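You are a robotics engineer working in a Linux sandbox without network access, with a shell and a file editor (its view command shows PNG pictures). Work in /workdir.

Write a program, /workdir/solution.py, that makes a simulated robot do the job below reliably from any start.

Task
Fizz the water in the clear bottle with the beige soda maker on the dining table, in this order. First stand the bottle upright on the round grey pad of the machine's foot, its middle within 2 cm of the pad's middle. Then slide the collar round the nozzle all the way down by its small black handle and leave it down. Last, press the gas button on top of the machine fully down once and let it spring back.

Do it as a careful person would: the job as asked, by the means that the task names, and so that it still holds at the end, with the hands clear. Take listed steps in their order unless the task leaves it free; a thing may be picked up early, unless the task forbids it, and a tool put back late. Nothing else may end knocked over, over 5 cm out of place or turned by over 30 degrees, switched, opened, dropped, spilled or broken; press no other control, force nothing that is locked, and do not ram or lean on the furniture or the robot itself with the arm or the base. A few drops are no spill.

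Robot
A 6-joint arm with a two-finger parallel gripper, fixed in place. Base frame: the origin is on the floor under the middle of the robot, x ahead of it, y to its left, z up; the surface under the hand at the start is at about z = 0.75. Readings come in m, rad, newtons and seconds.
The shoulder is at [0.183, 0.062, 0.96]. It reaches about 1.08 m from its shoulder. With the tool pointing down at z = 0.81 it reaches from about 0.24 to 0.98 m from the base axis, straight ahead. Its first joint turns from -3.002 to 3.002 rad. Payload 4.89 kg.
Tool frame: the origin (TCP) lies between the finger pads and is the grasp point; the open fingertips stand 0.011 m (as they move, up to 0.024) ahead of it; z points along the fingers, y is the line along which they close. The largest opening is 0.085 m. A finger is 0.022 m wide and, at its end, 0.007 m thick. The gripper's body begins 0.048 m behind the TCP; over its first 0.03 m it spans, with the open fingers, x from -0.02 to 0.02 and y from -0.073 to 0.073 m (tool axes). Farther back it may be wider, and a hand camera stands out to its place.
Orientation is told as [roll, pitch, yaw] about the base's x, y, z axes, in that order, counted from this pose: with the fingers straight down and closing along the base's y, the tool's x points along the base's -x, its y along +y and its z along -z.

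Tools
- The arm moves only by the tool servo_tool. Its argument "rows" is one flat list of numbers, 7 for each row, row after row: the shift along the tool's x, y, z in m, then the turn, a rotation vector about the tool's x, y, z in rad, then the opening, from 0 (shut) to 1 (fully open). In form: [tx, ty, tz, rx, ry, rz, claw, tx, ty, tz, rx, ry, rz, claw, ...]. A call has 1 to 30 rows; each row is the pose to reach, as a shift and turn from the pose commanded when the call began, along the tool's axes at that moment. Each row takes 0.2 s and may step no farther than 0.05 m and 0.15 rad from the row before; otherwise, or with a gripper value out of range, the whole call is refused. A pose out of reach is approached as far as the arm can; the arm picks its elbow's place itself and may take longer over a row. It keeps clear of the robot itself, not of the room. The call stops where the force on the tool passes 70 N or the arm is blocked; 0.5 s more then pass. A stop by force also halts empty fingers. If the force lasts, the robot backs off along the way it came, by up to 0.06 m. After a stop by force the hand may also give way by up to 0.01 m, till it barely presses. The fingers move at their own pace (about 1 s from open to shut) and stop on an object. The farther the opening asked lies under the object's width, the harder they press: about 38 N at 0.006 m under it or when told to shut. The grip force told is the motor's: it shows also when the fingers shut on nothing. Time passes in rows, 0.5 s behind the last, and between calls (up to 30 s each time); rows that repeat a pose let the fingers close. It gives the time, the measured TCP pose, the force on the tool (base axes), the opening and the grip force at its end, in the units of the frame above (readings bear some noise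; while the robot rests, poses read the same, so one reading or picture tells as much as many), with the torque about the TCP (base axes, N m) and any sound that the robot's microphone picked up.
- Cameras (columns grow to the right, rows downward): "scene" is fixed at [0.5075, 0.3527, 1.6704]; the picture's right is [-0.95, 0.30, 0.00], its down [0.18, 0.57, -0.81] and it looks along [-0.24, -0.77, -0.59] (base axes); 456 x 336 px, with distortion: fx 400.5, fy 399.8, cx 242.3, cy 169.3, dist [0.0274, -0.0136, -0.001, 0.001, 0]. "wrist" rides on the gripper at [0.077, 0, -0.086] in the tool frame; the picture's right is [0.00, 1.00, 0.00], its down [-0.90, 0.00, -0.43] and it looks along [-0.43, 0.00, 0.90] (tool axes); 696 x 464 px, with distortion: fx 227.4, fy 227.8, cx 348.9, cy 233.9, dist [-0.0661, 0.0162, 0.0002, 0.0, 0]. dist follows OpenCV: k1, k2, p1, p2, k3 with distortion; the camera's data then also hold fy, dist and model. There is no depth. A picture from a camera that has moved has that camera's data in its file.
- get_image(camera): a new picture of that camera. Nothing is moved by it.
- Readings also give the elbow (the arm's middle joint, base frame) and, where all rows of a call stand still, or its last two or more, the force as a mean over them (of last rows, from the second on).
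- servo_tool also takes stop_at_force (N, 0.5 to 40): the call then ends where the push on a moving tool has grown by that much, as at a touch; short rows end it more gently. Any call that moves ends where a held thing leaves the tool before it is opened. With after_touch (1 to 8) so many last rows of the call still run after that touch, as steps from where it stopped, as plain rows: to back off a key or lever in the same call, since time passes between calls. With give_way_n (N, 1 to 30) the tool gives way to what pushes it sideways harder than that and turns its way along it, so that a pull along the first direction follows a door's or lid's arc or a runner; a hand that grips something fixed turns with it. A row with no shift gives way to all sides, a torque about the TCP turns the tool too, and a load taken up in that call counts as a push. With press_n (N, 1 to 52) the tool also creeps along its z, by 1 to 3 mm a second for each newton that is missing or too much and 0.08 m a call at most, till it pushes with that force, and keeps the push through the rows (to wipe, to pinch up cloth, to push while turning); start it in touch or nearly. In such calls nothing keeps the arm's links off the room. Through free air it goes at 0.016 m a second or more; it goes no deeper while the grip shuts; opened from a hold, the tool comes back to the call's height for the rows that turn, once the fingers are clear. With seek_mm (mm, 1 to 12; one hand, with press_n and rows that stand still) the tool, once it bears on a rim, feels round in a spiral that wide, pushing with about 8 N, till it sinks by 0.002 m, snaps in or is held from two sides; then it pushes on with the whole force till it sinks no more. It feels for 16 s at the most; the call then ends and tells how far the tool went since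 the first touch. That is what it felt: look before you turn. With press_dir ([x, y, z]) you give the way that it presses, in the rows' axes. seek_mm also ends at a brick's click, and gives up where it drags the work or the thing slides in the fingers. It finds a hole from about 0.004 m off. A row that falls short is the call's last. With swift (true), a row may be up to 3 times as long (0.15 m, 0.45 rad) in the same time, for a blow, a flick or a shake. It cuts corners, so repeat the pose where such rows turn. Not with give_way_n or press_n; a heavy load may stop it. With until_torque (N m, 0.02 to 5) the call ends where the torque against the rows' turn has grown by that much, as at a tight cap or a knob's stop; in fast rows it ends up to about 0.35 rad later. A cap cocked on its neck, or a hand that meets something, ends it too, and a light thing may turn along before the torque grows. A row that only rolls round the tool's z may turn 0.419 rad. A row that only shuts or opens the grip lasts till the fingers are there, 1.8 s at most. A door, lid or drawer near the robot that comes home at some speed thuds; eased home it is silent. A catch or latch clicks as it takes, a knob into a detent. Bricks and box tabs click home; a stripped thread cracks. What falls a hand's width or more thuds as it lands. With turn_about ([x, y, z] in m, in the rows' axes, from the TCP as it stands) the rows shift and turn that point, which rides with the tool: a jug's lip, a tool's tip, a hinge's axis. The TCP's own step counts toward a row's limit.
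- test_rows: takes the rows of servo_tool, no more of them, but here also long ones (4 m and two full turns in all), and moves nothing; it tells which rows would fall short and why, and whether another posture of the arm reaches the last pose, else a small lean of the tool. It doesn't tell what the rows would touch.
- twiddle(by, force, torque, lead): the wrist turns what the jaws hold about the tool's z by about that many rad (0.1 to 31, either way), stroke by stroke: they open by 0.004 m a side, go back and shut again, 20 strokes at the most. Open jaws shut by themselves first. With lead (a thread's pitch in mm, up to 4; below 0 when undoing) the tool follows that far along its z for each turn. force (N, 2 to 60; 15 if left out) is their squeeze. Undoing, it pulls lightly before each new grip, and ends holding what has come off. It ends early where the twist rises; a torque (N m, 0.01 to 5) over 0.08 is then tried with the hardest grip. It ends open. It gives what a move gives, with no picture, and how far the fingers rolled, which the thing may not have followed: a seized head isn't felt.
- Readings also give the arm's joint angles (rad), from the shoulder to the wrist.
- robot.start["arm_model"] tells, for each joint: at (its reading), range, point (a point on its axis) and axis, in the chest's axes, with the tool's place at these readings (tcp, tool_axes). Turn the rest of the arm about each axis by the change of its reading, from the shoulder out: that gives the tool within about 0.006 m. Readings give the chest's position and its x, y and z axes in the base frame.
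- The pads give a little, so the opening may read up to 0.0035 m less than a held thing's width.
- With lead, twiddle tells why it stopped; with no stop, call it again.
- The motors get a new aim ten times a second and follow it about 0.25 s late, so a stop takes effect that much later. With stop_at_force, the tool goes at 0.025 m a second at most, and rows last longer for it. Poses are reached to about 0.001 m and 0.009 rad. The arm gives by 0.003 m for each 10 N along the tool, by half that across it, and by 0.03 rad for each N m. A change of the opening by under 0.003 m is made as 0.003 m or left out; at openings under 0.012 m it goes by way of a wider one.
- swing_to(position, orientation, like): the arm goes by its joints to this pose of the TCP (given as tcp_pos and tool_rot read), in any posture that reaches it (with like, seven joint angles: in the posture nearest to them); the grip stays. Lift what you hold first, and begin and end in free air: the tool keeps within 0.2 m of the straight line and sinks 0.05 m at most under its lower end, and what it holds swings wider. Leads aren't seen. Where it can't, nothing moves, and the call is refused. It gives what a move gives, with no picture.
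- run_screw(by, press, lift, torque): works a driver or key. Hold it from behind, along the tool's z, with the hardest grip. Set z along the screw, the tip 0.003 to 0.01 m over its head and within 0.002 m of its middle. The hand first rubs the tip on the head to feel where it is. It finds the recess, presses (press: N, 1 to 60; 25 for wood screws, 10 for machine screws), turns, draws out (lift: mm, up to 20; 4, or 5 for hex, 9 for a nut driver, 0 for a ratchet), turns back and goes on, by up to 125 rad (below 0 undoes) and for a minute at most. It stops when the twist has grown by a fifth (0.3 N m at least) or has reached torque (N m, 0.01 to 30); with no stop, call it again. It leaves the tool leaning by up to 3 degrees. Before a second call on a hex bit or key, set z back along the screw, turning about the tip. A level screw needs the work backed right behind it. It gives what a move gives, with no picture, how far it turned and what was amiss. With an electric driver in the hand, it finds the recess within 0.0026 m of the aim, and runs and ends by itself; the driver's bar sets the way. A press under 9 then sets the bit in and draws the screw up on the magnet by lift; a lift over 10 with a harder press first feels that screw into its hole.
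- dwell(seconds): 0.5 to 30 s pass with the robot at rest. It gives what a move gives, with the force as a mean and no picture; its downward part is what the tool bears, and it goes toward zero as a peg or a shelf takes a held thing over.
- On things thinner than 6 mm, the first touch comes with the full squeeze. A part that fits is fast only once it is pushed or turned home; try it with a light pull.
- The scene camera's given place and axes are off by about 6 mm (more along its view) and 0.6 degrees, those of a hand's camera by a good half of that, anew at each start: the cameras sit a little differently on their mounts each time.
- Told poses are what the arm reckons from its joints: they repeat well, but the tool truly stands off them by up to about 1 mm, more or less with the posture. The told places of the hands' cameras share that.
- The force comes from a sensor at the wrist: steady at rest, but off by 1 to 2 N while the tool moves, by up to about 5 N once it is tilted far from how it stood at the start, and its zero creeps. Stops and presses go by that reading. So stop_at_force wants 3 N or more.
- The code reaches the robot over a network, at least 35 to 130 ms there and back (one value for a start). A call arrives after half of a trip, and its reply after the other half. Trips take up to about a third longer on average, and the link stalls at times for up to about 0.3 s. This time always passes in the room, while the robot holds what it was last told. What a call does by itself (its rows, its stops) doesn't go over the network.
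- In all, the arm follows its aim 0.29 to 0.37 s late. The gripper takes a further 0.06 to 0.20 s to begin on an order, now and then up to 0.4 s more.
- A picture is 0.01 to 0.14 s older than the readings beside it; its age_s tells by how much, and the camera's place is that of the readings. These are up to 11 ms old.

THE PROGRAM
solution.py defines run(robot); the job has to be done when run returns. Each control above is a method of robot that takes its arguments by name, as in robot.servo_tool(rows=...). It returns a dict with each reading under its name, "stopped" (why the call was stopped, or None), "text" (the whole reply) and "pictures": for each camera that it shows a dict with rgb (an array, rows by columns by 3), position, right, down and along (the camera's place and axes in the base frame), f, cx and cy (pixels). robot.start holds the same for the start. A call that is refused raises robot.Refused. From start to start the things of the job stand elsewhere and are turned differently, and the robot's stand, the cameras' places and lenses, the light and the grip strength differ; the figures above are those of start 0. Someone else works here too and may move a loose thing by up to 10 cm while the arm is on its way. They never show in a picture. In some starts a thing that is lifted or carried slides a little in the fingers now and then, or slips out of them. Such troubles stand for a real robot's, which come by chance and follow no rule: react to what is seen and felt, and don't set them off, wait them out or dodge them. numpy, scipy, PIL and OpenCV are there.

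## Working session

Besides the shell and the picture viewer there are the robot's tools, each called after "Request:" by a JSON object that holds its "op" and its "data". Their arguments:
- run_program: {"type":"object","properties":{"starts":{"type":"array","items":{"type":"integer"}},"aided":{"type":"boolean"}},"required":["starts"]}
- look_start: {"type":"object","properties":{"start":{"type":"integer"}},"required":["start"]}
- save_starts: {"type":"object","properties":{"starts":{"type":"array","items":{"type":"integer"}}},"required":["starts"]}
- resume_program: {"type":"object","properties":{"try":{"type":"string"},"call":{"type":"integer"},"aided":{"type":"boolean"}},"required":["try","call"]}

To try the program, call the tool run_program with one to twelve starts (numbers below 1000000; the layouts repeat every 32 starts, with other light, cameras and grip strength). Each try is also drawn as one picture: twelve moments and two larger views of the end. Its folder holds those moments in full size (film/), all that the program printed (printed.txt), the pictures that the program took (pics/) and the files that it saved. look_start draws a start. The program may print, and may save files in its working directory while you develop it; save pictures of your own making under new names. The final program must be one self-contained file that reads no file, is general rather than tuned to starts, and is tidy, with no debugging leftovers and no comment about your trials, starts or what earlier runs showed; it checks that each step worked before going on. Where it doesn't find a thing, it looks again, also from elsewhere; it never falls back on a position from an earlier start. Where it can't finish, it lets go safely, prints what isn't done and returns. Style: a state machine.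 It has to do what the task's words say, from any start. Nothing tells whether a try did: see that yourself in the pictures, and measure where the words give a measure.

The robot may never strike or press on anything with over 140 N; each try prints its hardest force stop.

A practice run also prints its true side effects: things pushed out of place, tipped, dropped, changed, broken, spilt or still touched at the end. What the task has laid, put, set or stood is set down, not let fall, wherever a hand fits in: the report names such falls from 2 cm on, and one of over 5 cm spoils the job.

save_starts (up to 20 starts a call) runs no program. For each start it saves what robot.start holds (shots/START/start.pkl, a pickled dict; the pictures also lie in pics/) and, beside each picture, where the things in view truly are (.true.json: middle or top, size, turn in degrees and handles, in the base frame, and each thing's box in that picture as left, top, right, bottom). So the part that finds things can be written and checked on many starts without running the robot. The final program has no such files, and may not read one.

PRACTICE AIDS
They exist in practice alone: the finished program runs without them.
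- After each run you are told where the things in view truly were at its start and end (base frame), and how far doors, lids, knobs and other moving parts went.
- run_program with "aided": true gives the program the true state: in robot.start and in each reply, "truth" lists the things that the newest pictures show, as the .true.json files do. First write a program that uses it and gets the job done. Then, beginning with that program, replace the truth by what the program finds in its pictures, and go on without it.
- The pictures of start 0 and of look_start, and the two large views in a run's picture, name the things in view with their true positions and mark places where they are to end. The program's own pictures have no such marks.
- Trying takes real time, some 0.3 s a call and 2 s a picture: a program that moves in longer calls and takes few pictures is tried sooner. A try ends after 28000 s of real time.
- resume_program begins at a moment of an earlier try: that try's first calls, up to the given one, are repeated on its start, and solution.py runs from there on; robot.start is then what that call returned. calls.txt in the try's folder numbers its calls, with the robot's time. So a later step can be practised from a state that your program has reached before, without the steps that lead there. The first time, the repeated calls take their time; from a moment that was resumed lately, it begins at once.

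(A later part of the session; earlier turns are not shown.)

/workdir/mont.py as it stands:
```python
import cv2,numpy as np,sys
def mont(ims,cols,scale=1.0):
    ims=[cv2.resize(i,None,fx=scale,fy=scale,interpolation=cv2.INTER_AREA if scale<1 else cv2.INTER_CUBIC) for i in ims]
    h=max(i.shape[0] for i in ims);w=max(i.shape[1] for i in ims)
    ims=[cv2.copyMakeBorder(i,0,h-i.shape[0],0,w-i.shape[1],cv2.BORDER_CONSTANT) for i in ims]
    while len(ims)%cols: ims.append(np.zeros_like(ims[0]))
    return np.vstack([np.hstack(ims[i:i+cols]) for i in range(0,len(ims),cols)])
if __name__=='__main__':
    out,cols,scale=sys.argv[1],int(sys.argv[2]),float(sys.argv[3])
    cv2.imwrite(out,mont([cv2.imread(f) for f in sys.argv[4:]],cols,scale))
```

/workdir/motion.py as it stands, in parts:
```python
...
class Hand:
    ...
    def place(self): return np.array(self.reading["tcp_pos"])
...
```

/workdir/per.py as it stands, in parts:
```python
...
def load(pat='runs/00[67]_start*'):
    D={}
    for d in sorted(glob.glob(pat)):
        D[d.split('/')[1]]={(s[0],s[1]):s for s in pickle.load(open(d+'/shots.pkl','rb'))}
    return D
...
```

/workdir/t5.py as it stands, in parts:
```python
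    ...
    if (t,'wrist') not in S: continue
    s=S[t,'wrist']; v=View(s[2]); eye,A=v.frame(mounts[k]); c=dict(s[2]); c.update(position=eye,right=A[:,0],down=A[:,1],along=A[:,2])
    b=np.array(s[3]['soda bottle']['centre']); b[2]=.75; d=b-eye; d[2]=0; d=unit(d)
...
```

View /workdir/v/a.png

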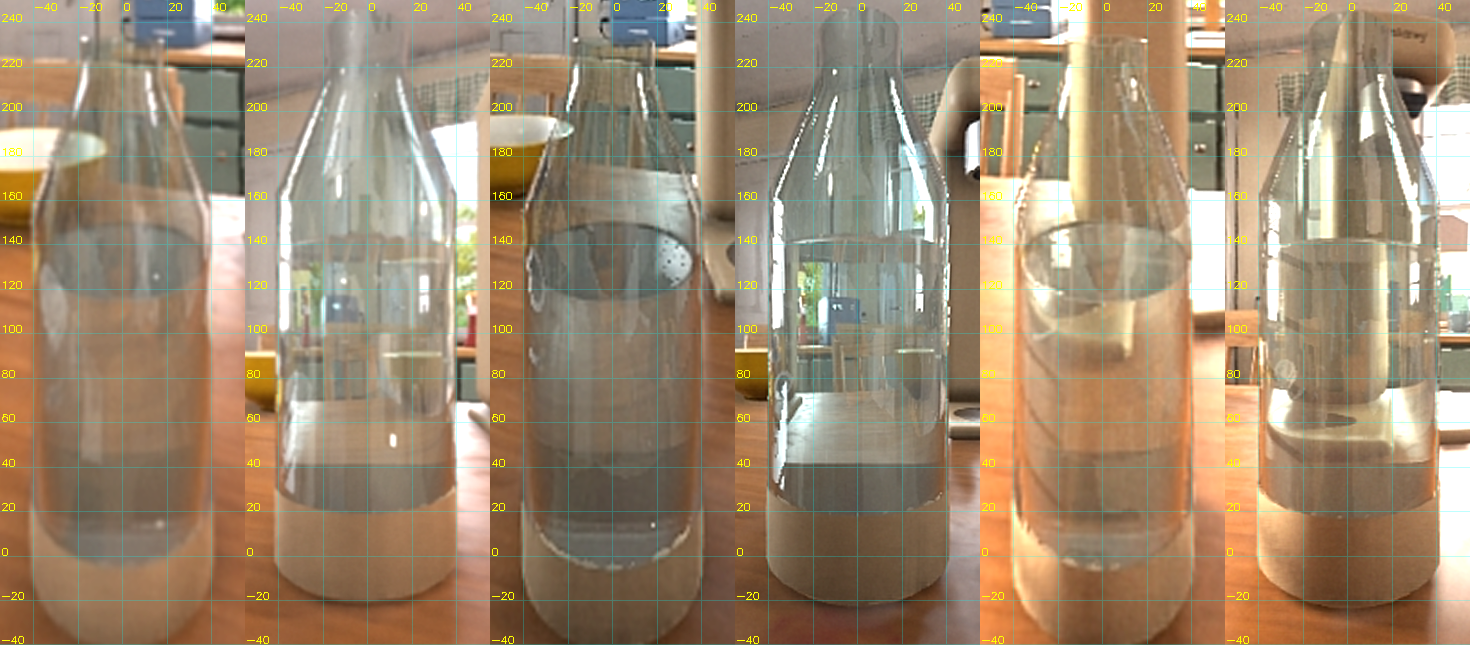

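```bash
cd /workdir && cat > head.py <<'E'
import cv2
import numpy as np
from scipy.ndimage import map_coordinates, maximum_filter
from scipy.optimize import least_squares
from scipy.spatial.transform import Rotation

UP = np.array([0.0, 0.0, 1.0])
deg = np.radians

TABLE = 0.75
PAD_TOP = 0.014
BOTTLE_RADIUS = 0.039
CUP_TOP = 0.035
WATER_TOP = 0.133


def level(azimuth):
    return np.stack([np.cos(azimuth), np.sin(azimuth), np.zeros_like(azimuth)], -1)


def dot(a, b):
    return np.einsum("...i,...i", a, b)


def unit(v):
    return v / np.sqrt(dot(v, v) + 1e-18)[..., None]

E
cat > see.py <<'E'

# ---------------------------------------------------------------- shapes
# A shape is a table of edge points. Each row holds the point, the edge's direction, the side
# that faces outward, the edge's rounding, and how well the line of sight has to graze that
# side for the edge to show (-1: it always shows).

def line(start, end, outward, count, rounding=0.0, graze=0.7):
    start, end = np.array(start, float), np.array(end, float)
    return np.array([[*(start + (end - start) * t), *unit(end - start), *unit(np.array(outward, float)),
                      rounding, graze] for t in (np.arange(count) + 0.5) / count])


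def arc(radius, height, count, half_angle=np.pi):
    return np.array([[*(radius * level(a) + height * UP), *level(a + np.pi / 2), *level(a), 0.0, -1.0]
                     for a in half_angle * ((2 * np.arange(count) + 1) / count - 1)])


def box(low, high, rounding, sides, counts):
    low, high = np.array(low) + rounding, np.array(high) - rounding
    return np.vstack([line(np.where(np.array(side) > 0, high, low), np.where(np.array(side) < 0, low, high),
                           side, counts[side.index(0)], rounding) for side in sides])


def flanks(radius, bottom, top, count):
    return np.vstack([line(bottom * UP, top * UP, (0, side, 0), count, radius, -1.0) for side in (-1, 1)])


# The machine: origin on the table under the pad's middle, x toward its front.
PAD = arc(0.0433, PAD_TOP, 28)
FOOT = np.vstack([
    box((-0.14, -0.0613, 0), (0.0555, 0.0613, 0.011), 0, [(1, 0, -1), (0, 1, -1), (0, -1, -1)], (14, 10, 0)),
    box((-0.04, -0.0613, 0), (0.0555, 0.0613, 0.011), 0, [(1, 0, 1), (0, 1, 1), (0, -1, 1)], (8, 10, 0))])
COLUMN = box((-0.1523, -0.0555, 0.02), (-0.058, 0.0555, 0.27), 0.024,
             [(1, 1, 0), (1, -1, 0), (-1, 1, 0), (-1, -1, 0)], (0, 0, 14))
HEAD = box((-0.1535, -0.0553, 0.324), (0.0375, 0.0553, 0.3854), 0.0227,
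           [(-1, 0, 1), (0, 1, 1), (0, -1, 1), (1, 1, 0), (1, -1, 0), (1, 0, -1), (1, 0, 1)], (12, 5, 2))
BUTTON = box((-0.0384, -0.0191, 0.385), (-0.0043, 0.0191, 0.391), 0,
             [(1, 0, 1), (-1, 0, 1), (0, 1, 1), (0, -1, 1), (1, 0, -1), (0, 1, -1), (0, -1, -1)], (5, 5, 0))
HANDLE = box((0.036, -0.0139, 0.286), (0.0584, 0.0139, 0.293), 0,
             [(1, 0, -1), (1, 0, 1), (0, 1, 1), (0, -1, 1), (0, 1, -1), (0, -1, -1)], (4, 5, 0))
MACHINE = np.vstack([PAD, FOOT, COLUMN, HEAD, BUTTON])

# The bottle: origin under its middle, x toward whichever camera looks at it.
CUP_RIM = arc(BOTTLE_RADIUS, CUP_TOP, 14, deg(70))
CUP = np.vstack([CUP_RIM, arc(BOTTLE_RADIUS, 0.0, 16, deg(80)), flanks(BOTTLE_RADIUS, 0.004, 0.032, 5)])
BOTTLE = np.vstack([CUP, flanks(0.038, 0.04, 0.155, 10), arc(0.0365, WATER_TOP, 16)])


def outline(shape, stands, eye):
    """Sight lines from the eye to the shape's edges, the normals across them, and which show.

    A stand is (x, y, z, yaw), or (x, y, z) for a round thing, which is turned to face the eye.
    """
    offset = stands[..., None, :3] - eye
    yaw = stands[..., 3:] if stands.shape[-1] == 4 else np.arctan2(-offset[..., 1], -offset[..., 0])
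    ahead, left = level(yaw), level(yaw + np.pi / 2)
    point, along, outward = (v[:, :1] * ahead + v[:, 1:2] * left + v[:, 2:] * UP
                             for v in np.split(shape[:, :9], 3, axis=1))
    point = point + offset
    normal = np.cross(along, point)
    distance = np.sqrt(dot(normal, normal))
    normal *= (np.where(dot(normal, outward) < 0, -1, 1) / distance)[..., None]
    sine = np.minimum(shape[:, 9] / distance, 0.9)[..., None]
    normal = normal * np.sqrt(1 - sine ** 2) - sine * unit(point - dot(point, along)[..., None] * along)
    return unit(point + shape[:, 9:10] * normal), normal, dot(normal, outward) > shape[:, 10]


# ---------------------------------------------------------------- seeing

class View:
    """A picture with its camera. The mount is the hand camera's shift and turn off its told place."""

    def __init__(self, picture, on_hand):
        self.camera, self.on_hand = picture, on_hand
        self.eye = np.array(picture["position"], float)
        self.axes = Rotation.from_matrix(np.transpose([picture[k] for k in ("right", "down", "along")])).as_matrix()
        smooth = cv2.GaussianBlur(np.float32(picture["rgb"]) / 255, (0, 0), 0.7)
        self.lab = cv2.cvtColor(smooth, cv2.COLOR_RGB2Lab) * np.float32([1.0, 1.5, 1.5])
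        down, right = np.gradient(self.lab, axis=(0, 1))
        doubled = np.dstack([dot(right, right) - dot(down, down), 2 * dot(right, down)])
        strength = dot(right, right) + dot(down, down)
        self.edges = cv2.GaussianBlur(doubled / (strength + 1.5 ** 2)[..., None], (0, 0), 0.8)

    def frame(self, mount):
        if not self.on_hand:
            return self.eye, self.axes
        return self.eye + self.axes @ mount[:3], self.axes @ Rotation.from_rotvec(mount[3:]).as_matrix()

    def pixels(self, rays):
        """Column and row for rays in the camera's axes, and whether the picture shows them."""
        c = self.camera
        k1, k2, p1, p2, k3 = c["dist"]
        x, y = (np.clip(rays[..., i] / np.maximum(rays[..., 2], 1e-6), -3, 3) for i in (0, 1))
        r2 = x * x + y * y
        radial = 1 + r2 * (k1 + r2 * (k2 + r2 * k3))
        column = c["f"] * (x * radial + 2 * p1 * x * y + p2 * (r2 + 2 * x * x)) + c["cx"]
        row = c["fy"] * (y * radial + p1 * (r2 + 2 * y * y) + 2 * p2 * x * y) + c["cy"]
        height, width = self.lab.shape[:2]
        shown = (r2 < 5) & (column > 1) & (column < width - 2) & (row > 1) & (row < height - 2)
        if self.on_hand:
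            clear_of_fingers = (y < 0.15) | ((np.abs(x) < 0.3) & (y < 0.62))
            shown &= clear_of_fingers
        return column, row, shown

    def support(self, shape, stands, mount):
        """For each stand, how well the picture's edges run along the shape's: 0 by chance, 1 at best."""
        eye, axes = self.frame(mount)
        scores = []
        for some in np.array_split(stands, len(stands) * len(shape) // 100000 + 1):
            ray, normal, showing = outline(shape, some, eye)
            column, row, shown = self.pixels(ray @ axes)
            column2, row2, _ = self.pixels((ray + 1e-3 * np.cross(ray, normal)) @ axes)
            twice = 2 * np.arctan2(row2 - row, column2 - column)
            shown &= showing
            edge = self.edges[np.where(shown, row + 0.5, 0).astype(int), np.where(shown, column + 0.5, 0).astype(int)]
            agreement = -edge[..., 0] * np.cos(twice) - edge[..., 1] * np.sin(twice)
            scores.append((agreement * shown).sum(-1) / np.maximum(shown.sum(-1), 0.7 * showing.sum(-1) + 1))
        return np.concatenate(scores)

    def match(self, shape, stand, mount, reach):
        """The shape's rows that have an edge within reach pixels, and the rays to those edges."""
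        eye, axes = self.frame(mount)
        ray, normal, showing = outline(shape, stand, eye)
        ray, normal = ray @ axes, normal @ axes
        pixel = np.abs(ray[:, 2:]) ** 1.5 / self.camera["f"]
        steps = np.arange(-reach - 1, reach + 1.01, 0.5)
        across = (normal * pixel)[:, None, None] * steps[:, None, None]
        along = (np.cross(ray, normal) * pixel)[:, None, None] * np.array([[-1.5], [0.0], [1.5]])
        column, row, shown = self.pixels(ray[:, None, None] + across + along)
        colour = np.stack([map_coordinates(plane, [row, column], order=1, mode="nearest").mean(-1)
                           for plane in np.moveaxis(self.lab, -1, 0)], -1)
        change = np.linalg.norm(colour[:, 3:] - colour[:, :-3], axis=-1)
        before, at, after, steps = change[:, :-2], change[:, 1:-1], change[:, 2:], steps[1:-4] + 0.75
        merit = np.sqrt(at) * np.exp(-0.8 * (steps / reach) ** 2) * ((at >= after) & (at > before))
        best = np.arange(len(merit)), merit.argmax(1)
        offset = steps[best[1]] + 0.25 * (before - after)[best] / np.minimum((before - 2 * at + after)[best], -1e-6)
        found = showing & shown.all((1, 2)) & (merit[best] > 0)
        return shape[found], unit(ray + normal * pixel * offset[:, None])[found]

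    def misfit(self, shape, rays, stand, mount):
        eye, axes = self.frame(mount)
        return dot(outline(shape, stand, eye)[1] @ axes, rays) * self.camera["f"]


def fit(views, shape, stand, mount, spread, reach):
    """Draws the shape onto the pictures' edges; spread is the leeway of each number of stand and mount."""
    start, spread, n = np.r_[stand, mount], np.array(spread), len(stand)
    free = spread > 0

    def values(change):
        state = start.copy()
        state[free] += change * spread[free]
        return state[:n], state[n:]

    def misses(change):
        return np.concatenate([view.misfit(*edges, *values(change)) for view, edges in zip(views, matches)]
                              + [0.5 * change])

    change = np.zeros(free.sum())
    for pixels in np.r_[np.geomspace(reach, 2.5, 6), 2.5]:
        matches = [view.match(shape, *values(change), pixels) for view in views]
        change = least_squares(misses, change, loss="cauchy", f_scale=pixels / 5).x
    return values(change)


def grid(middle, reach, step):
    ticks = np.arange(-round(reach / step), round(reach / step) + 1) * step
    return middle + np.stack(np.meshgrid(ticks, ticks, [0.0], indexing="ij"), -1)[:, :, 0]


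def support_map(view, shape, places, mount):
    scores = np.zeros(places.shape[:2])
    eye, axes = view.frame(mount)
    shown = view.pixels((places - eye) @ axes)[2]
    scores[shown] = view.support(shape, places[shown], mount)
    return scores


def peaks(scores, places, count):
    top = scores == maximum_filter(scores, 7)
    return places[top][np.argsort(-scores[top])[:count]]
E
cat > t6.py <<'E'
exec(open('head.py').read()+open('see.py').read())
import pickle,json,time
np.set_printoptions(precision=2,suppress=True,linewidth=200)
def st(n):
    s=pickle.load(open(f'shots/{n}/start.pkl','rb')); T={}
    for c in('scene','wrist'): T.update({t['name']:t for t in json.load(open(f'shots/{n}/pics/000_{c}.true.json'))['things']})
    return s,T
if __name__=='__main__':
  Z=np.zeros(6)
  for n in range(22):
    s,T=st(n); t0=time.time(); out=[]
    P=grid(np.array([0.6,-0.25,TABLE]),0.45,0.004)
    V=[View(s['pictures'][c],c=='wrist') for c in('wrist','scene')]
    for nm,sh,key in (('soda maker foot',PAD,'top'),('soda bottle',BOTTLE,'centre')):
      tp=np.array(T[nm][key][:2]); near=np.linalg.norm(P[...,:2]-tp,axis=-1)<0.03; tot=0
      for v in V:
        m=support_map(v,sh,P,Z); out.append('%.2f/%.2f r%d'%(m[near].max(),m[~near].max(),((m==maximum_filter(m,7))&(m>m[near].max())).sum()))
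        tot=tot+maximum_filter(m,3 if v.on_hand else 9)
      out.append('sum %.2f/%.2f |'%(tot[near].max(),tot[np.linalg.norm(P[...,:2]-tp,axis=-1)>0.05].max()))
    print(n,*out,'%.1fs'%(time.time()-t0))
E
python t6.py
```

```text
0 0.85/0.55 r0 0.43/0.59 r1 sum 1.28/0.84 | 0.61/0.54 r0 0.60/0.44 r0 sum 1.21/0.80 | 1.6s
1 0.73/0.59 r0 0.38/0.65 r11 sum 1.11/0.95 | 0.61/0.69 r1 0.60/0.46 r0 sum 1.21/0.81 | 1.7s
2 0.73/0.47 r0 0.66/0.61 r0 sum 1.39/0.81 | 0.65/0.47 r0 0.58/0.46 r0 sum 1.23/0.82 | 1.6s
3 0.80/0.57 r0 0.40/0.58 r3 sum 1.20/0.74 | 0.65/0.52 r0 0.54/0.44 r0 sum 1.19/0.80 | 1.6s
4 0.93/0.66 r0 0.83/0.65 r0 sum 1.76/0.98 | 0.74/0.47 r0 0.69/0.48 r0 sum 1.44/0.72 | 1.6s
5 0.86/0.56 r0 0.57/0.60 r1 sum 1.43/0.77 | 0.68/0.46 r0 0.58/0.47 r0 sum 1.26/0.88 | 1.5s
6 0.81/0.62 r0 0.64/0.61 r0 sum 1.45/0.85 | 0.70/0.49 r0 0.59/0.41 r0 sum 1.29/0.82 | 1.6s
7 0.88/0.56 r0 0.77/0.76 r0 sum 1.63/0.92 | 0.60/0.47 r0 0.74/0.62 r0 sum 1.34/1.08 | 1.8s
8 0.88/0.60 r0 0.83/0.63 r0 sum 1.71/0.81 | 0.66/0.49 r0 0.66/0.52 r0 sum 1.32/0.75 | 1.7s
9 0.88/0.59 r0 0.49/0.60 r1 sum 1.38/0.75 | 0.72/0.56 r0 0.63/0.45 r0 sum 1.34/0.86 | 1.6s
10 0.82/0.67 r0 0.74/0.70 r0 sum 1.56/0.85 | 0.64/0.54 r0 0.63/0.45 r0 sum 1.27/0.77 | 1.5s
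11 0.92/0.61 r0 0.79/0.65 r0 sum 1.71/0.89 | 0.64/0.57 r0 0.62/0.43 r0 sum 1.26/0.74 | 1.4s
12 0.91/0.64 r0 0.78/0.64 r0 sum 1.68/0.82 | 0.65/0.51 r0 0.59/0.42 r0 sum 1.24/0.79 | 1.8s
13 0.75/0.60 r0 0.65/0.65 r1 sum 1.40/0.93 | 0.60/0.67 r1 0.58/0.48 r0 sum 1.17/0.88 | 1.7s
14 0.88/0.62 r0 0.64/0.59 r0 sum 1.52/0.80 | 0.62/0.50 r0 0.55/0.41 r0 sum 1.17/0.85 | 1.2s
15 0.87/0.55 r0 0.78/0.53 r0 sum 1.65/0.70 | 0.62/0.45 r0 0.59/0.47 r0 sum 1.21/0.64 | 1.7s
16 0.84/0.54 r0 0.69/0.66 r0 sum 1.53/0.85 | 0.64/0.50 r0 0.58/0.49 r0 sum 1.22/0.88 | 1.8s
17 0.84/0.57 r0 0.48/0.56 r1 sum 1.32/0.74 | 0.68/0.50 r0 0.53/0.42 r0 sum 1.21/0.85 | 1.4s
18 0.91/0.66 r0 0.86/0.61 r0 sum 1.78/0.85 | 0.64/0.48 r0 0.64/0.47 r0 sum 1.28/0.78 | 1.5s
19 0.92/0.57 r0 0.84/0.69 r0 sum 1.75/0.82 | 0.68/0.60 r0 0.50/0.47 r0 sum 1.18/0.73 | 1.7s
20 0.91/0.53 r0 0.59/0.65 r1 sum 1.50/0.92 | 0.65/0.45 r0 0.68/0.46 r0 sum 1.33/0.77 | 1.6s
21 0.92/0.55 r0 0.83/0.62 r0 sum 1.75/0.96 | 0.40/0.46 r1 0.60/0.43 r0 sum 1.00/0.70 | 1.4s
```

```bash
cd /workdir && python - <<'E'
s=open('see.py').read()
s=s[:s.index('def support_map')]+'''def candidates(views, shape, middle, reach, mount, count):
    """The places on the table round the middle where the pictures best agree on a round shape."""
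    places = grid(middle, reach, 0.004)
    total = np.zeros(places.shape[:2])
    for view in views:
        eye, axes = view.frame(mount)
        shown = view.pixels((places - eye) @ axes)[2]
        scores = np.zeros_like(total)
        scores[shown] = view.support(shape, places[shown], mount)
        total += 0.1 * scores + maximum_filter(scores, 3 if view.on_hand else 9)
    top = total == maximum_filter(total, 9)
    return places[top][np.argsort(-total[top])[:count]]


def spot_machine(hand_view, scene_view, mount):
    """The machine's rough stand and its support in the hand's picture."""
    views = hand_view, scene_view
    best, stand = -np.inf, None
    for place in candidates(views, PAD, np.array([0.55, -0.15, TABLE]), 0.6, mount, 6):
        yaws = np.linspace(-np.pi, np.pi, 90, endpoint=False)
        total = 0
        for view in views:
            places = grid(place, 0.004 if view.on_hand else 0.016, 0.004).reshape(-1, 3)
            stands = np.array([[*p, yaw] for yaw in yaws for p in places])
            total = total + view.support(MACHINE, stands, mount).reshape(len(yaws), -1).max(1)
        if total.max() > best:
            best, stand = total.max(), np.r_[place, yaws[total.argmax()]]
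    stand, _ = fit([hand_view], MACHINE, stand, mount, [0.01, 0.01, 0, 0.1] + [0] * 6, 4)
    return stand, hand_view.support(MACHINE, stand[None], mount)[0], best
'''
open('see.py','w').write(s)
E
cat > t7.py <<'E'
from t6 import *
for n in range(22):
    s,T=st(n); t0=time.time()
    V=[View(s['pictures'][c],c=='wrist') for c in('wrist','scene')]
    p,q,b=spot_machine(*V,np.zeros(6)); t=T['soda maker foot']
    print(n,(p[:2]-t['top'][:2])*1e3,'%.1f'%((np.degrees(p[3])-t['yaw']+90+180)%360-180),'q %.2f best %.2f %.1fs'%(q,b,time.time()-t0))
E
python t7.py
cat > t8.py <<'E'
from t6 import *
import per
D=per.load(); MS=[.0035]*3+[.005]*3; out={}
for k,S in D.items():
    V=[View(S[t,'wrist'][2],True) for t in ['start','survey0','survey1','survey2']]
    p,q,b=spot_machine(V[0],View(S['start','scene'][2],False),np.zeros(6))
    p,m=fit(V,MACHINE,p,np.zeros(6),[.02,.02,.002,.1]+MS,10); out[k]=p,m
    t=S['start','wrist'][3]['soda maker foot']
    print(k,(p[:3]-[*t['top'][:2],.75])*1e3,np.array([v.support(MACHINE,p[None],m)[0] for v in V]))
    for t in ['high','mid','pre','back','collarlook']:
        if (t,'wrist') not in S: continue
        s=S[t,'wrist']; v=View(s[2],True); b=np.array(s[3]['soda bottle']['centre']); 
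        if s[3]['soda bottle'].get('tilt',0)>2: continue
        b[2]-=0.116; b0=np.r_[b[:2],.764 if t in('back','collarlook') else .75]
        c=candidates([v],BOTTLE,b0,0.13,m,2); f=unit((b-v.eye)*[1,1,0]); l=np.cross(UP,f); o=[]
        for sh in (BOTTLE,CUP):
            e,_=fit([v],sh,c[0],m,[.02,.02,0]+[0]*6,6); o.append(np.array([(e-b)@f,(e-b)@l])*1e3)
        print('   ',t,'coarse',(c[0]-b)[:2]*1e3,'fine',*o,'sup',v.support(BOTTLE,np.array([e,c[1]]),m),v.support(CUP,np.array([e,c[1]]),m))
pickle.dump(out,open('fits.pkl','wb'))
E
python t8.py
```

```text
0 [ 4.66 -3.69] -0.5 q 0.76 best 1.29 3.2s
1 [ 1.1  -0.66] 0.2 q 0.78 best 1.30 3.1s
2 [-1.26 -6.76] 1.4 q 0.77 best 1.38 3.1s
3 [ 3.93 -0.03] 0.1 q 0.80 best 1.33 3.0s
4 [7.98 5.49] 0.1 q 0.79 best 1.55 3.1s
5 [5.83 1.11] -0.5 q 0.81 best 1.40 3.2s
6 [-0.01 -1.51] 0.8 q 0.82 best 1.43 3.1s
7 [-0.59  2.59] -0.1 q 0.83 best 1.51 3.3s
8 [1.13 1.98] -0.5 q 0.87 best 1.57 3.1s
9 [ 0.87 -2.06] -0.0 q 0.79 best 1.40 3.1s
10 [ 2.74 -1.97] 0.2 q 0.74 best 1.41 3.0s
11 [-0.92  1.68] 0.7 q 0.80 best 1.48 3.0s
12 [ 2.62 -8.87] -0.3 q 0.75 best 1.49 3.2s
13 [-0.78 -1.06] 0.3 q 0.75 best 1.43 3.3s
14 [ 0.75 -3.39] -0.3 q 0.86 best 1.47 3.1s
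15 [1.6  2.07] 0.4 q 0.78 best 1.53 3.2s
16 [ 3.92 -2.61] 0.0 q 0.69 best 1.31 3.2s
17 [0.39 5.06] 0.6 q 0.80 best 1.29 3.1s
18 [ 5.24 -3.6 ] 0.4 q 0.75 best 1.51 3.1s
19 [6.2  0.41] -0.1 q 0.77 best 1.51 3.2s
20 [ 1.3  -1.06] -0.1 q 0.86 best 1.49 3.2s
21 [ 0.75 -1.77] 0.1 q 0.89 best 1.59 3.1s
006_start0 [ 0.91 -0.59  2.63] [0.75 0.88 0.7  0.81]
    high coarse [4. 0.] fine [0.33 1.86] [5.51 5.23] sup [0.55 0.47] [0.57 0.57]
    mid coarse [ 0. -4.] fine [ 3.02 -1.07] [3.57 1.54] sup [0.54 0.31] [0.59 0.43]
    pre coarse [ 0. -4.] fine [ 2.95 -0.85] [ 2.94 -0.65] sup [0.45 0.3 ] [0.57 0.47]
    back coarse [ 0. -8.] fine [ 4.8  -1.07] [4.83 1.69] sup [0.33 0.34] [0.45 0.32]
    collarlook coarse [ 4. -4.] fine [ 5.52 -0.48] [5.17 1.33] sup [0.6  0.29] [0.58 0.28]
006_start1 [ 1.49  0.26 -0.14] [0.79 0.83 0.75 0.83]
    high coarse [0. 0.] fine [-1.43  0.99] [-1.64  0.86] sup [0.67 0.26] [0.71 0.12]
    mid coarse [0. 0.] fine [ 0.8  -0.68] [0.97 2.47] sup [0.58 0.38] [0.6  0.52]
    pre coarse [0. 0.] fine [ 0.04 -0.86] [-0.32 -0.26] sup [0.5  0.32] [0.67 0.39]
    back coarse [0. 4.] fine [-3.88  1.47] [-2.86  2.38] sup [0.45 0.29] [0.57 0.18]
    collarlook coarse [4. 0.] fine [1.89 1.16] [-0.56  1.12] sup [0.64 0.38] [0.67 0.47]
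006_start2 [-0.71  0.26  1.83] [0.77 0.83 0.75 0.8 ]
    high coarse [0. 0.] fine [-1.97 -1.26] [-2.17 -1.28] sup [0.65 0.22] [0.69 0.27]
    mid coarse [ 0. -4.] fine [ 4.15 -2.67] [0.64 1.39] sup [0.5  0.37] [0.57 0.48]
    pre coarse [0. 0.] fine [ 1.98 -0.54] [ 2.03 -0.72] sup [0.5  0.26] [0.64 0.27]
    back coarse [0. 0.] fine [-3.35 -0.93] [0.51 1.47] sup [0.38 0.31] [0.46 0.29]
    collarlook coarse [ 0. -4.] fine [ 3.14 -3.08] [ 2.7  -1.65] sup [0.5  0.38] [0.48 0.43]
007_start12 [0.6  0.2  0.27] [0.76 0.89 0.8  0.84]
    high coarse [4. 0.] fine [-1.29  1.31] [4.2  4.14] sup [0.6  0.21] [0.64 0.25]
    mid coarse [0. 0.] fine [ 1.51 -0.5 ] [1.24 0.87] sup [0.55 0.25] [0.58 0.17]
    pre coarse [0. 0.] fine [-0.6  -1.43] [ 1.89 -0.65] sup [0.52 0.27] [0.53 0.14]
    back coarse [-128. -128.] fine [-173.43  -55.5 ] [-172.55  -54.72] sup [0.02 0.02] [0. 0.]
    collarlook coarse [ 112. -124.] fine [  70.75 -152.36] [  69.66 -151.03] sup [0.22 0.01] [ 0.15 -0.01]
007_start13 [ 0.51 -0.01 -1.4 ] [0.78 0.86 0.75 0.83]
    high coarse [0. 0.] fine [-2.01  0.17] [2.66 3.78] sup [0.55 0.39] [0.61 0.37]
    mid coarse [0. 0.] fine [ 0.04 -0.65] [0.28 0.17] sup [0.63 0.45] [0.56 0.49]
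    pre coarse [0. 4.] fine [-1.41 -1.02] [-1.59 -0.25] sup [0.44 0.21] [0.47 0.28]
    back coarse [0. 4.] fine [-3.56 -0.39] [-3.79 -0.16] sup [0.55 0.25] [0.68 0.26]
    collarlook coarse [0. 0.] fine [-2.98 -0.55] [-3.12 -0.24] sup [0.69 0.26] [0.73 0.11]
007_start3 [ 1.52  1.44 -0.12] [0.81 0.86 0.79 0.72]
    high coarse [0. 4.] fine [-3.21  0.25] [-3.4   1.21] sup [0.64 0.42] [0.67 0.43]
    mid coarse [0. 0.] fine [-0.05  1.  ] [-1.18  2.92] sup [0.52 0.4 ] [0.51 0.43]
    pre coarse [0. 4.] fine [-3.26  0.64] [-2.27  2.52] sup [0.42 0.26] [0.48 0.32]
007_start4 [ 0.8   1.92 -0.14] [0.8  0.89 0.87 0.84]
    high coarse [0. 4.] fine [-3.4   1.29] [-3.57  1.02] sup [0.7  0.22] [0.75 0.22]
    mid coarse [0. 0.] fine [-0.03  0.6 ] [-1.66  3.29] sup [0.6  0.43] [0.62 0.5 ]
    pre coarse [0. 4.] fine [-2.94  1.02] [-2.54  2.45] sup [0.52 0.25] [0.66 0.18]
    back coarse [0. 4.] fine [-3.32  0.41] [-3.37  1.19] sup [0.55 0.3 ] [0.66 0.17]
    collarlook coarse [0. 0.] fine [-0.4   0.93] [-2.    1.95] sup [0.64 0.44] [0.64 0.51]
007_start5 [0.82 0.76 0.18] [0.81 0.86 0.78 0.83]
    high coarse [0. 4.] fine [-2.03  0.22] [-2.17  0.23] sup [0.59 0.35] [0.62 0.32]
    mid coarse [0. 0.] fine [1.32 0.55] [-0.04  2.44] sup [0.57 0.4 ] [0.59 0.48]
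    pre coarse [0. 0.] fine [0.26 1.38] [0.05 1.83] sup [0.46 0.25] [0.56 0.35]
    back coarse [0. 0.] fine [ 1.41 -0.12] [1.5  1.21] sup [0.51 0.31] [0.61 0.22]
    collarlook coarse [0. 0.] fine [-1.15  0.88] [-1.18  1.11] sup [0.61 0.3 ] [0.65 0.27]
007_start6 [ 1.07  0.51 -0.33] [0.84 0.87 0.79 0.81]
    high coarse [0. 0.] fine [-1.84  1.36] [-2.01  1.25] sup [0.67 0.25] [0.7  0.23]
    mid coarse [0. 0.] fine [0.93 0.77] [0.92 2.01] sup [0.61 0.37] [0.59 0.49]
    pre coarse [0. 0.] fine [-1.46 -0.3 ] [-0.16  0.93] sup [0.47 0.26] [0.58 0.38]
    back coarse [0. 4.] fine [-1.62  0.35] [-4.31  1.52] sup [0.52 0.29] [0.65 0.26]
    collarlook coarse [0. 0.] fine [ 0.09 -0.95] [-3.92  1.48] sup [0.57 0.41] [0.63 0.5 ]
007_start7 [0.46 0.43 0.5 ] [0.84 0.87 0.84 0.85]
    high coarse [0. 0.] fine [-1.46  0.74] [-1.86  0.17] sup [0.66 0.29] [0.77 0.27]
    mid coarse [0. 0.] fine [-0.39 -1.25] [0.95 1.82] sup [0.57 0.38] [0.59 0.43]
    pre coarse [0. 0.] fine [-0.85 -0.5 ] [-0.34  0.96] sup [0.5  0.22] [0.62 0.05]
    back coarse [0. 4.] fine [-2.36  1.42] [-2.34  1.71] sup [0.52 0.31] [0.68 0.15]
    collarlook coarse [0. 4.] fine [-1.25 -0.66] [-2.71  1.02] sup [0.59 0.24] [0.66 0.13]
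007_start9 [-0.16 -1.45  3.84] [0.79 0.88 0.81 0.85]
    high coarse [0. 0.] fine [ 1.61 -0.24] [1.61 0.24] sup [0.68 0.23] [0.72 0.24]
    mid coarse [ 0. -4.] fine [ 3.98 -2.33] [ 3.17 -1.27] sup [0.57 0.4 ] [0.62 0.35]
    pre coarse [ 0. -4.] fine [ 3.29 -2.46] [ 3.1  -2.04] sup [0.56 0.29] [0.63 0.15]
```

```bash
cd /workdir && cat > t9.py <<'E'
from t6 import *
import per
D=per.load(); F=pickle.load(open('fits.pkl','rb'))
g0=dict(rr=.039,rz=.035,br=.039,bz=0.0,cf=.039,bf=.038,wr=.0365,wz=.133)
def mk(g):
    parts=[arc(g['rr'],g['rz'],14,deg(70)),arc(g['br'],g['bz'],16,deg(80)),flanks(g['cf'],.004,.032,5),flanks(g['bf'],.04,.155,10),arc(g['wr'],g['wz'],16)]
    M=np.vstack(parts); return np.c_[M,np.arange(len(M))], np.concatenate([[i]*len(p) for i,p in enumerate(parts)])
items=[]
for k,S in D.items():
    p,m=F[k]; V=[View(S[t,'wrist'][2],True) for t in ['survey0','high','mid','pre']]
    b=np.array(S['high','wrist'][3]['soda bottle']['centre']); b[2]=p[2]; items.append([V,b,m,b.copy()])
g=dict(g0); keys=list(g)
for reach in [6,5,4,3,3,2.5,2.5]:
    M,lab=mk(g); ms=[[v.match(M,b,m,reach) for v in V] for V,b,m,_ in items]
    def f(x):
        M2,_=mk(dict(zip(keys,x[:8]/1e3))); o=[]
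        for i,((V,b,m,_),mm) in enumerate(zip(items,ms)):
            bb=np.r_[x[8+2*i:10+2*i]/1e3,b[2]]
            o+=[v.misfit(M2[r[:,11].astype(int)],ray,bb,m) for v,(r,ray) in zip(V,mm)]
        return np.concatenate(o+[(x[:8]-1e3*np.array(list(g0.values())))*.3])
    x=least_squares(f,np.r_[[g[k]*1e3 for k in keys],np.concatenate([it[1][:2]*1e3 for it in items])],loss='cauchy',f_scale=reach/5,max_nfev=8).x
    g=dict(zip(keys,x[:8]/1e3))
    for i,it in enumerate(items): it[1][:2]=x[8+2*i:10+2*i]/1e3
print({k:round(float(v),4) for k,v in g.items()})
M,lab=mk(g)
for it,k in zip(items,D): print(k,(it[1]-it[3])[:2]*1e3,(F[k][0][:2]-D[k]['start','wrist'][3]['soda maker foot']['top'][:2])*1e3)
for vi in range(4):
    R={}
    for V,b,m,_ in items:
        r,ray=V[vi].match(M,b,m,4); e=V[vi].misfit(r,ray,b,m)
        for l,a in zip(lab[r[:,11].astype(int)],e): R.setdefault(l,[]).append(a)
    print(vi,['%.2f/%.2f'%(np.median(R[l]),np.median(np.abs(R[l]))) for l in sorted(R)])
ims=[]
for V,b,m,_ in items[5:7]:
  for v in V[1:]:
    eye,A=v.frame(m); ray,N,ok=outline(M,b,eye); u,w,o=v.pixels(ray@A); x0,x1,y0,y1=int(u.min()-12),int(u.max()+12),max(0,int(w.min()-12)),int(w.max()+12); k=700/(y1-y0)
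    im=cv2.resize(v.camera['rgb'][y0:y1,x0:x1,::-1],None,fx=k,fy=k,interpolation=cv2.INTER_CUBIC)
    for a,c in zip(u,w): cv2.circle(im,(int((a-x0+.5)*k),int((c-y0+.5)*k)),2,(255,0,0),-1)
    ims.append(cv2.rotate(im,cv2.ROTATE_180))
from mont import mont
cv2.imwrite('v/a.png',mont(ims,3,0.9))
E
python t9.py
```

```text
{'rr': 0.041, 'rz': 0.0357, 'br': 0.0405, 'bz': 0.0043, 'cf': 0.0406, 'bf': 0.0381, 'wr': 0.0384, 'wz': 0.1354}
006_start0 [ 0.95 -0.07] [ 0.91 -0.59]
006_start1 [ 0.39 -0.03] [1.49 0.26]
006_start2 [-0.8   0.65] [-0.71  0.26]
007_start12 [-0.06  0.51] [0.6 0.2]
007_start13 [ 0.11 -0.63] [ 0.51 -0.01]
007_start3 [0.69 2.01] [1.52 1.44]
007_start4 [0.31 2.22] [0.8  1.92]
007_start5 [0.21 0.61] [0.82 0.76]
007_start6 [0.53 0.6 ] [1.07 0.51]
007_start7 [0.06 0.69] [0.46 0.43]
007_start9 [-0.67 -0.81] [-0.16 -1.45]
0 ['0.06/0.27', '0.13/0.15', '0.12/0.19', '-0.24/0.75', '0.05/0.27']
1 ['-0.01/0.17', '0.07/0.15', '0.18/0.28', '-0.67/0.95', '-0.07/0.43']
2 ['0.01/0.24', '-0.00/0.17', '0.11/0.26', '0.74/0.99', '-0.07/0.32']
3 ['-0.11/0.38', '-0.12/0.32', '-0.14/0.29', '0.28/0.99', '-0.26/1.00']
```

View /workdir/v/a.png

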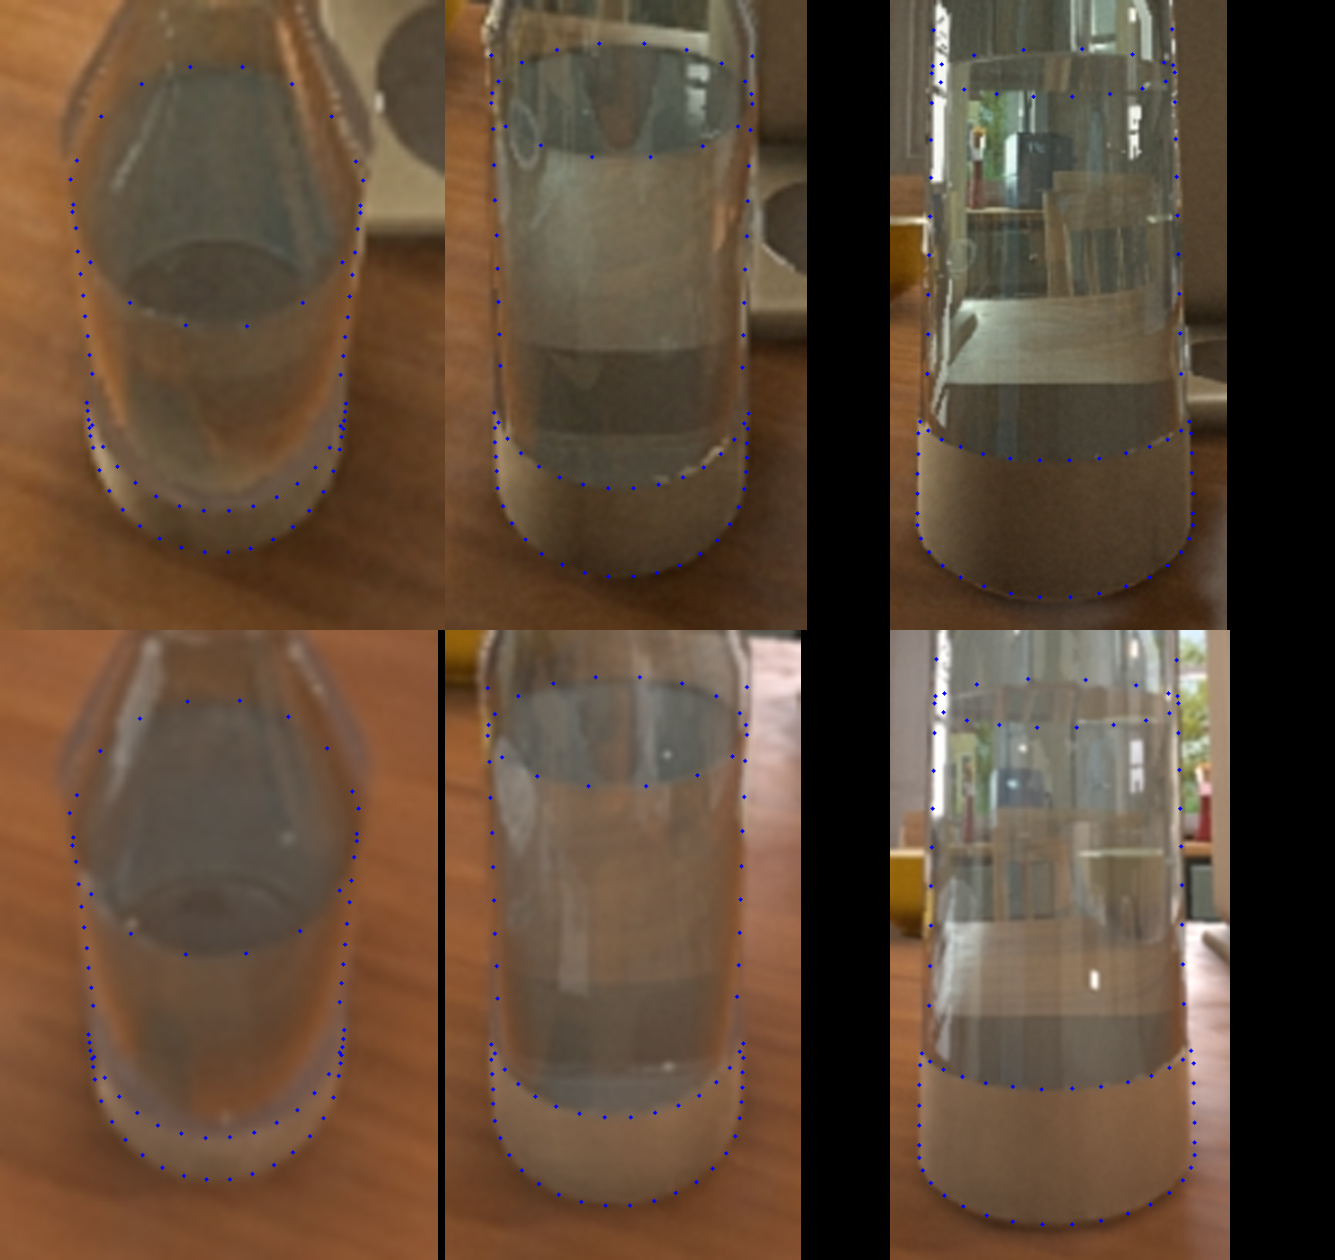

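```bash
cd /workdir && python - <<'E'
s=open('see.py').read()
a=s.index('CUP_RIM =');b=s.index('def outline')
s=s[:a]+'''CUP_RIM = arc(0.041, 0.0357, 16, deg(70))
CUP = np.vstack([CUP_RIM, arc(0.0405, 0.0043, 16, deg(80)), flanks(0.0406, 0.007, 0.033, 7)])
BOTTLE = np.vstack([CUP, flanks(0.039, 0.04, 0.155, 8), arc(0.0384, 0.1354, 16)])


'''+s[b:]
open('see.py','w').write(s)
E
cat > t10.py <<'E'
from t6 import *
import per
D=per.load(); F=pickle.load(open('fits.pkl','rb'))
for k,S in D.items():
    p,m=F[k]; o=[]; off=(p[:2]-S['start','wrist'][3]['soda maker foot']['top'][:2])
    for t in ['high','mid','pre']:
        s=S[t,'wrist']; v=View(s[2],True); b=np.array(s[3]['soda bottle']['centre']); b[2]=p[2]
        c=candidates([v],BOTTLE,b,0.13,m,2); f=unit((b-v.eye)*[1,1,0]); l=np.cross(UP,f)
        e,_=fit([v],BOTTLE,c[0],m,[.02,.02,0]+[0]*6,6); e,_=fit([v],CUP,e,m,[.02,.02,0]+[0]*6,3)
        o.append('%5.1f %5.1f (%.2f %.2f/%.2f)'%((e-b)@f*1e3,(e-b)@l*1e3,v.support(CUP,e[None],m)[0],*v.support(BOTTLE,np.array([e,c[1]]),m)))
    print(k,*o)
    if k in('007_start9','007_start12'): continue
    o=[]
    for t in ['lift','front','over']:
        s=S[t,'wrist']; v=View(s[2],True); tcp=np.array(s[4]); f=unit(v.axes[:,2]*[1,1,0]); l=np.cross(UP,f)
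        b=tcp+.003*f-.132*UP
        zs=np.arange(-.03,.012,.0005); sc=v.support(CUP_RIM,b+zs[:,None]*UP,m)
        e,_=fit([v],BOTTLE,b,m,[.005,.005,.005]+[0]*6,8);
        o.append('%5.1f %5.1f %5.1f (%.2f) rim %.1f %.2f'%((e-b)@f*1e3,(e-b)@l*1e3,(e-b)[2]*1e3,v.support(CUP_RIM,e[None],m)[0],zs[sc.argmax()]*1e3,sc.max()))
    print('      held',*o)
E
python t10.py
```

```text
006_start0   0.5   1.3 (0.73 0.63/0.51)  -0.4   1.0 (0.66 0.64/0.45)  -0.0   0.8 (0.73 0.63/0.38)
      held   0.9  -0.4  -0.1 (0.16) rim -4.0 0.25   0.9   0.7  -0.1 (0.14) rim -3.5 0.22  -0.9  -0.0   0.2 (0.10) rim -4.0 0.22
006_start1  -0.0   1.0 (0.74 0.68/0.29)   0.2   1.0 (0.68 0.66/0.44)   0.9   0.7 (0.70 0.57/0.22)
      held   2.1  -0.2  -2.0 (0.65) rim -0.5 0.51   1.6  -1.0   0.4 (0.47) rim -0.5 0.51   2.6  -0.5  -2.5 (0.72) rim -0.5 0.59
006_start2  -0.9  -1.3 (0.71 0.68/0.23)  -1.0  -0.3 (0.61 0.63/0.42)  -0.6   0.2 (0.70 0.61/0.26)
      held   0.3  -0.1   0.8 (0.66) rim 1.0 0.67  -0.5  -0.3   1.3 (0.64) rim 1.0 0.57  -0.3  -0.3   1.7 (0.60) rim 1.5 0.57
007_start12  -0.2   0.5 (0.76 0.68/0.24)  -0.4   0.3 (0.70 0.68/0.35)  -0.1   0.1 (0.68 0.63/0.33)
007_start13  -0.1   0.1 (0.75 0.69/0.40)   0.6   0.6 (0.65 0.65/0.45)   1.4   0.4 (0.70 0.57/0.33)
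      held   0.1  -1.0  -0.9 (-0.01) rim -9.5 0.31   1.2  -1.1  -0.6 (-0.13) rim -9.5 0.28   3.6  -1.6  -1.9 (0.04) rim -10.0 0.24
007_start3  -2.0   1.5 (0.70 0.67/0.43)  -1.6   1.4 (0.66 0.62/0.35)  -1.8   1.5 (0.64 0.52/0.23)
      held   1.3   1.0   0.4 (0.07) rim -19.0 0.30   1.4   1.3  -2.3 (0.18) rim -1.5 0.24  -1.0  -0.9   0.4 (0.00) rim -13.5 0.11
007_start4  -2.1   0.8 (0.80 0.74/0.23)  -1.5   1.5 (0.75 0.69/0.41)  -1.4   1.8 (0.75 0.61/0.25)
      held   1.0   1.2  -0.4 (0.47) rim -1.5 0.55   1.4   1.2  -1.8 (0.73) rim -1.0 0.59   0.9   1.1  -1.4 (0.73) rim -1.0 0.57
007_start5  -1.1   1.0 (0.67 0.63/0.46)  -0.4   0.3 (0.71 0.68/0.39)  -0.0   0.4 (0.69 0.58/0.26)
      held   0.5   0.0   1.5 (0.70) rim 2.0 0.63   1.8   0.2   0.1 (0.69) rim 1.5 0.59   0.9  -0.2   0.8 (0.65) rim 1.5 0.65
007_start6  -0.3   1.3 (0.76 0.72/0.25)  -0.3   0.9 (0.69 0.68/0.40)   0.3   0.7 (0.68 0.53/0.22)
      held   1.0   1.0  -1.2 (0.70) rim -0.5 0.49   1.5   1.3  -1.5 (0.76) rim -0.5 0.46   1.2   1.0  -1.1 (0.69) rim -0.5 0.51
007_start7  -0.6   0.5 (0.81 0.69/0.30)  -0.2   0.3 (0.68 0.62/0.38)  -0.8   0.6 (0.71 0.58/0.27)
      held   4.0   0.7  -1.1 (0.33) rim -2.5 0.44   3.5  -0.1  -2.3 (0.24) rim -3.0 0.42   2.4   0.3  -0.4 (0.23) rim -3.0 0.41
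007_start9   1.2  -0.2 (0.74 0.69/0.23)   0.1  -0.2 (0.77 0.74/0.43)   0.2  -0.4 (0.78 0.72/0.41)
```

```bash
cd /workdir && python - <<'E'
import pickle,cv2,numpy as np
from per import load
from mont import mont
D=load()
ims=[]
for k in ['006_start0','007_start13','007_start7','007_start5']:
  S=D[k]
  for t in ['lift']:
    ims.append(np.ascontiguousarray(S[t,'wrist'][2]['rgb'][::-1,::-1,::-1][:,170:526]))
    print(k,S[t,'wrist'][4],S[t,'wrist'][3]['soda bottle']['centre'],S[t,'wrist'][2]['f'],S[t,'wrist'][2]['cy'],S['pre','wrist'][3]['soda bottle']['centre'])
cv2.imwrite('v/a.png',mont(ims,4,1.0))
E
grep -h -E "^(in|shut|lift|front|over|down|open) " runs/007_start13/log.txt runs/006_start0/log.txt | cut -c1-130
```

```text
006_start0 [0.3976, -0.2148, 0.9256] [0.4, -0.229, 0.893] 227.4 233.9 [0.4, -0.227, 0.866]
007_start13 [0.3976, -0.2134, 0.9262] [0.4, -0.227, 0.893] 227.4 233.9 [0.4, -0.226, 0.866]
007_start7 [0.4621, -0.1779, 0.9142] [0.464, -0.184, 0.893] 227.4 233.9 [0.464, -0.183, 0.866]
007_start5 [0.5368, -0.2452, 0.9085] [0.537, -0.248, 0.893] 227.4 233.9 [0.538, -0.248, 0.866]
in 19.8 p [0.3974, -0.2125, 0.8997] e [-2.1 10.5 17.7] F [1.6, 1.3, -1.3] w 0.0853 0.1 q [-0.431, 0.681, 0.0, 2.606, 4.267, 2.449,
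shut 21.8 p [0.3975, -0.2122, 0.8998] e [-2.  10.8 17.8] F [1.4, 1.2, -0.8] w 0.0769 35.8 q [-0.429, 0.681, 0.0, 2.604, 4.267, 2.4
lift 24.1 p [0.3976, -0.2134, 0.9262] e [-1.9  9.6 17.2] F [1.1, 0.0, -8.7] w 0.0769 35.7 q [-0.435, 0.553, 0.0, 2.62, 4.154, 2.44
front 27.6 p [0.4363, -0.3413, 0.9194] e [-1.9  9.4 10.4] F [1.5, 0.4, -8.3] w 0.0769 35.6 q [-0.829, 0.621, 0.0, 2.491, 4.288, 1.
over 32.0 p [0.4785, -0.4574, 0.9144] e [-2.5 10.8  5.4] F [0.0, 1.4, -1.5] w 0.0769 35.9 q [-0.949, 0.686, 0.0, 2.22, 4.1, 1.822,
down 33.6 p [0.4782, -0.4573, 0.9144] e [0. 0. 0.] F [0.7, 0.8, -4.1] w 0.0769 35.4 q [-0.951, 0.688, 0.0, 2.222, 4.105, 1.82, 0.1
open 34.8 p [0.4791, -0.4584, 0.9145] e [ 0.9 -1.1  0.1] F [1.1, 0.5, -0.8] w 0.0853 0.0 q [-0.949, 0.684, 0.0, 2.217, 4.093, 1.82
in 16.0 p [0.3972, -0.2128, 0.8985] e [-2.3 11.2 16.5] F [3.0, -0.7, 0.4] w 0.0853 0.0 q [-0.433, 0.686, 0.0, 2.606, 4.274, 2.447,
shut 17.9 p [0.3975, -0.213, 0.8988] e [-2.  11.  16.8] F [4.6, 1.0, 0.6] w 0.0771 37.3 q [-0.435, 0.684, 0.0, 2.606, 4.276, 2.442
lift 20.1 p [0.3976, -0.2148, 0.9256] e [-1.9  9.2 16.6] F [2.9, -1.0, -6.3] w 0.0771 36.9 q [-0.44, 0.559, 0.0, 2.62, 4.163, 2.43
front 22.0 p [0.3869, -0.241, 0.9247] e [-2.3  9.5 15.7] F [2.8, 0.0, -6.9] w 0.0771 37.3 q [-0.466, 0.529, 0.0, 2.562, 3.953, 2.5
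over 26.3 p [0.4297, -0.3581, 0.9179] e [-2.3  9.9  8.9] F [3.3, -0.2, -6.1] w 0.0768 35.3 q [-0.689, 0.625, 0.0, 2.339, 3.992, 2.
down 28.1 p [0.4303, -0.3579, 0.9137] e [0. 0. 0.] F [3.2, -0.1, -4.8] w 0.0768 35.8 q [-0.689, 0.641, 0.0, 2.337, 4.006, 2.379, 0
open 29.1 p [0.4302, -0.3579, 0.914] e [-0.1  0.   0.3] F [3.1, 0.0, 0.5] w 0.0853 0.1 q [-0.689, 0.642, 0.0, 2.337, 4.016, 2.375,
```

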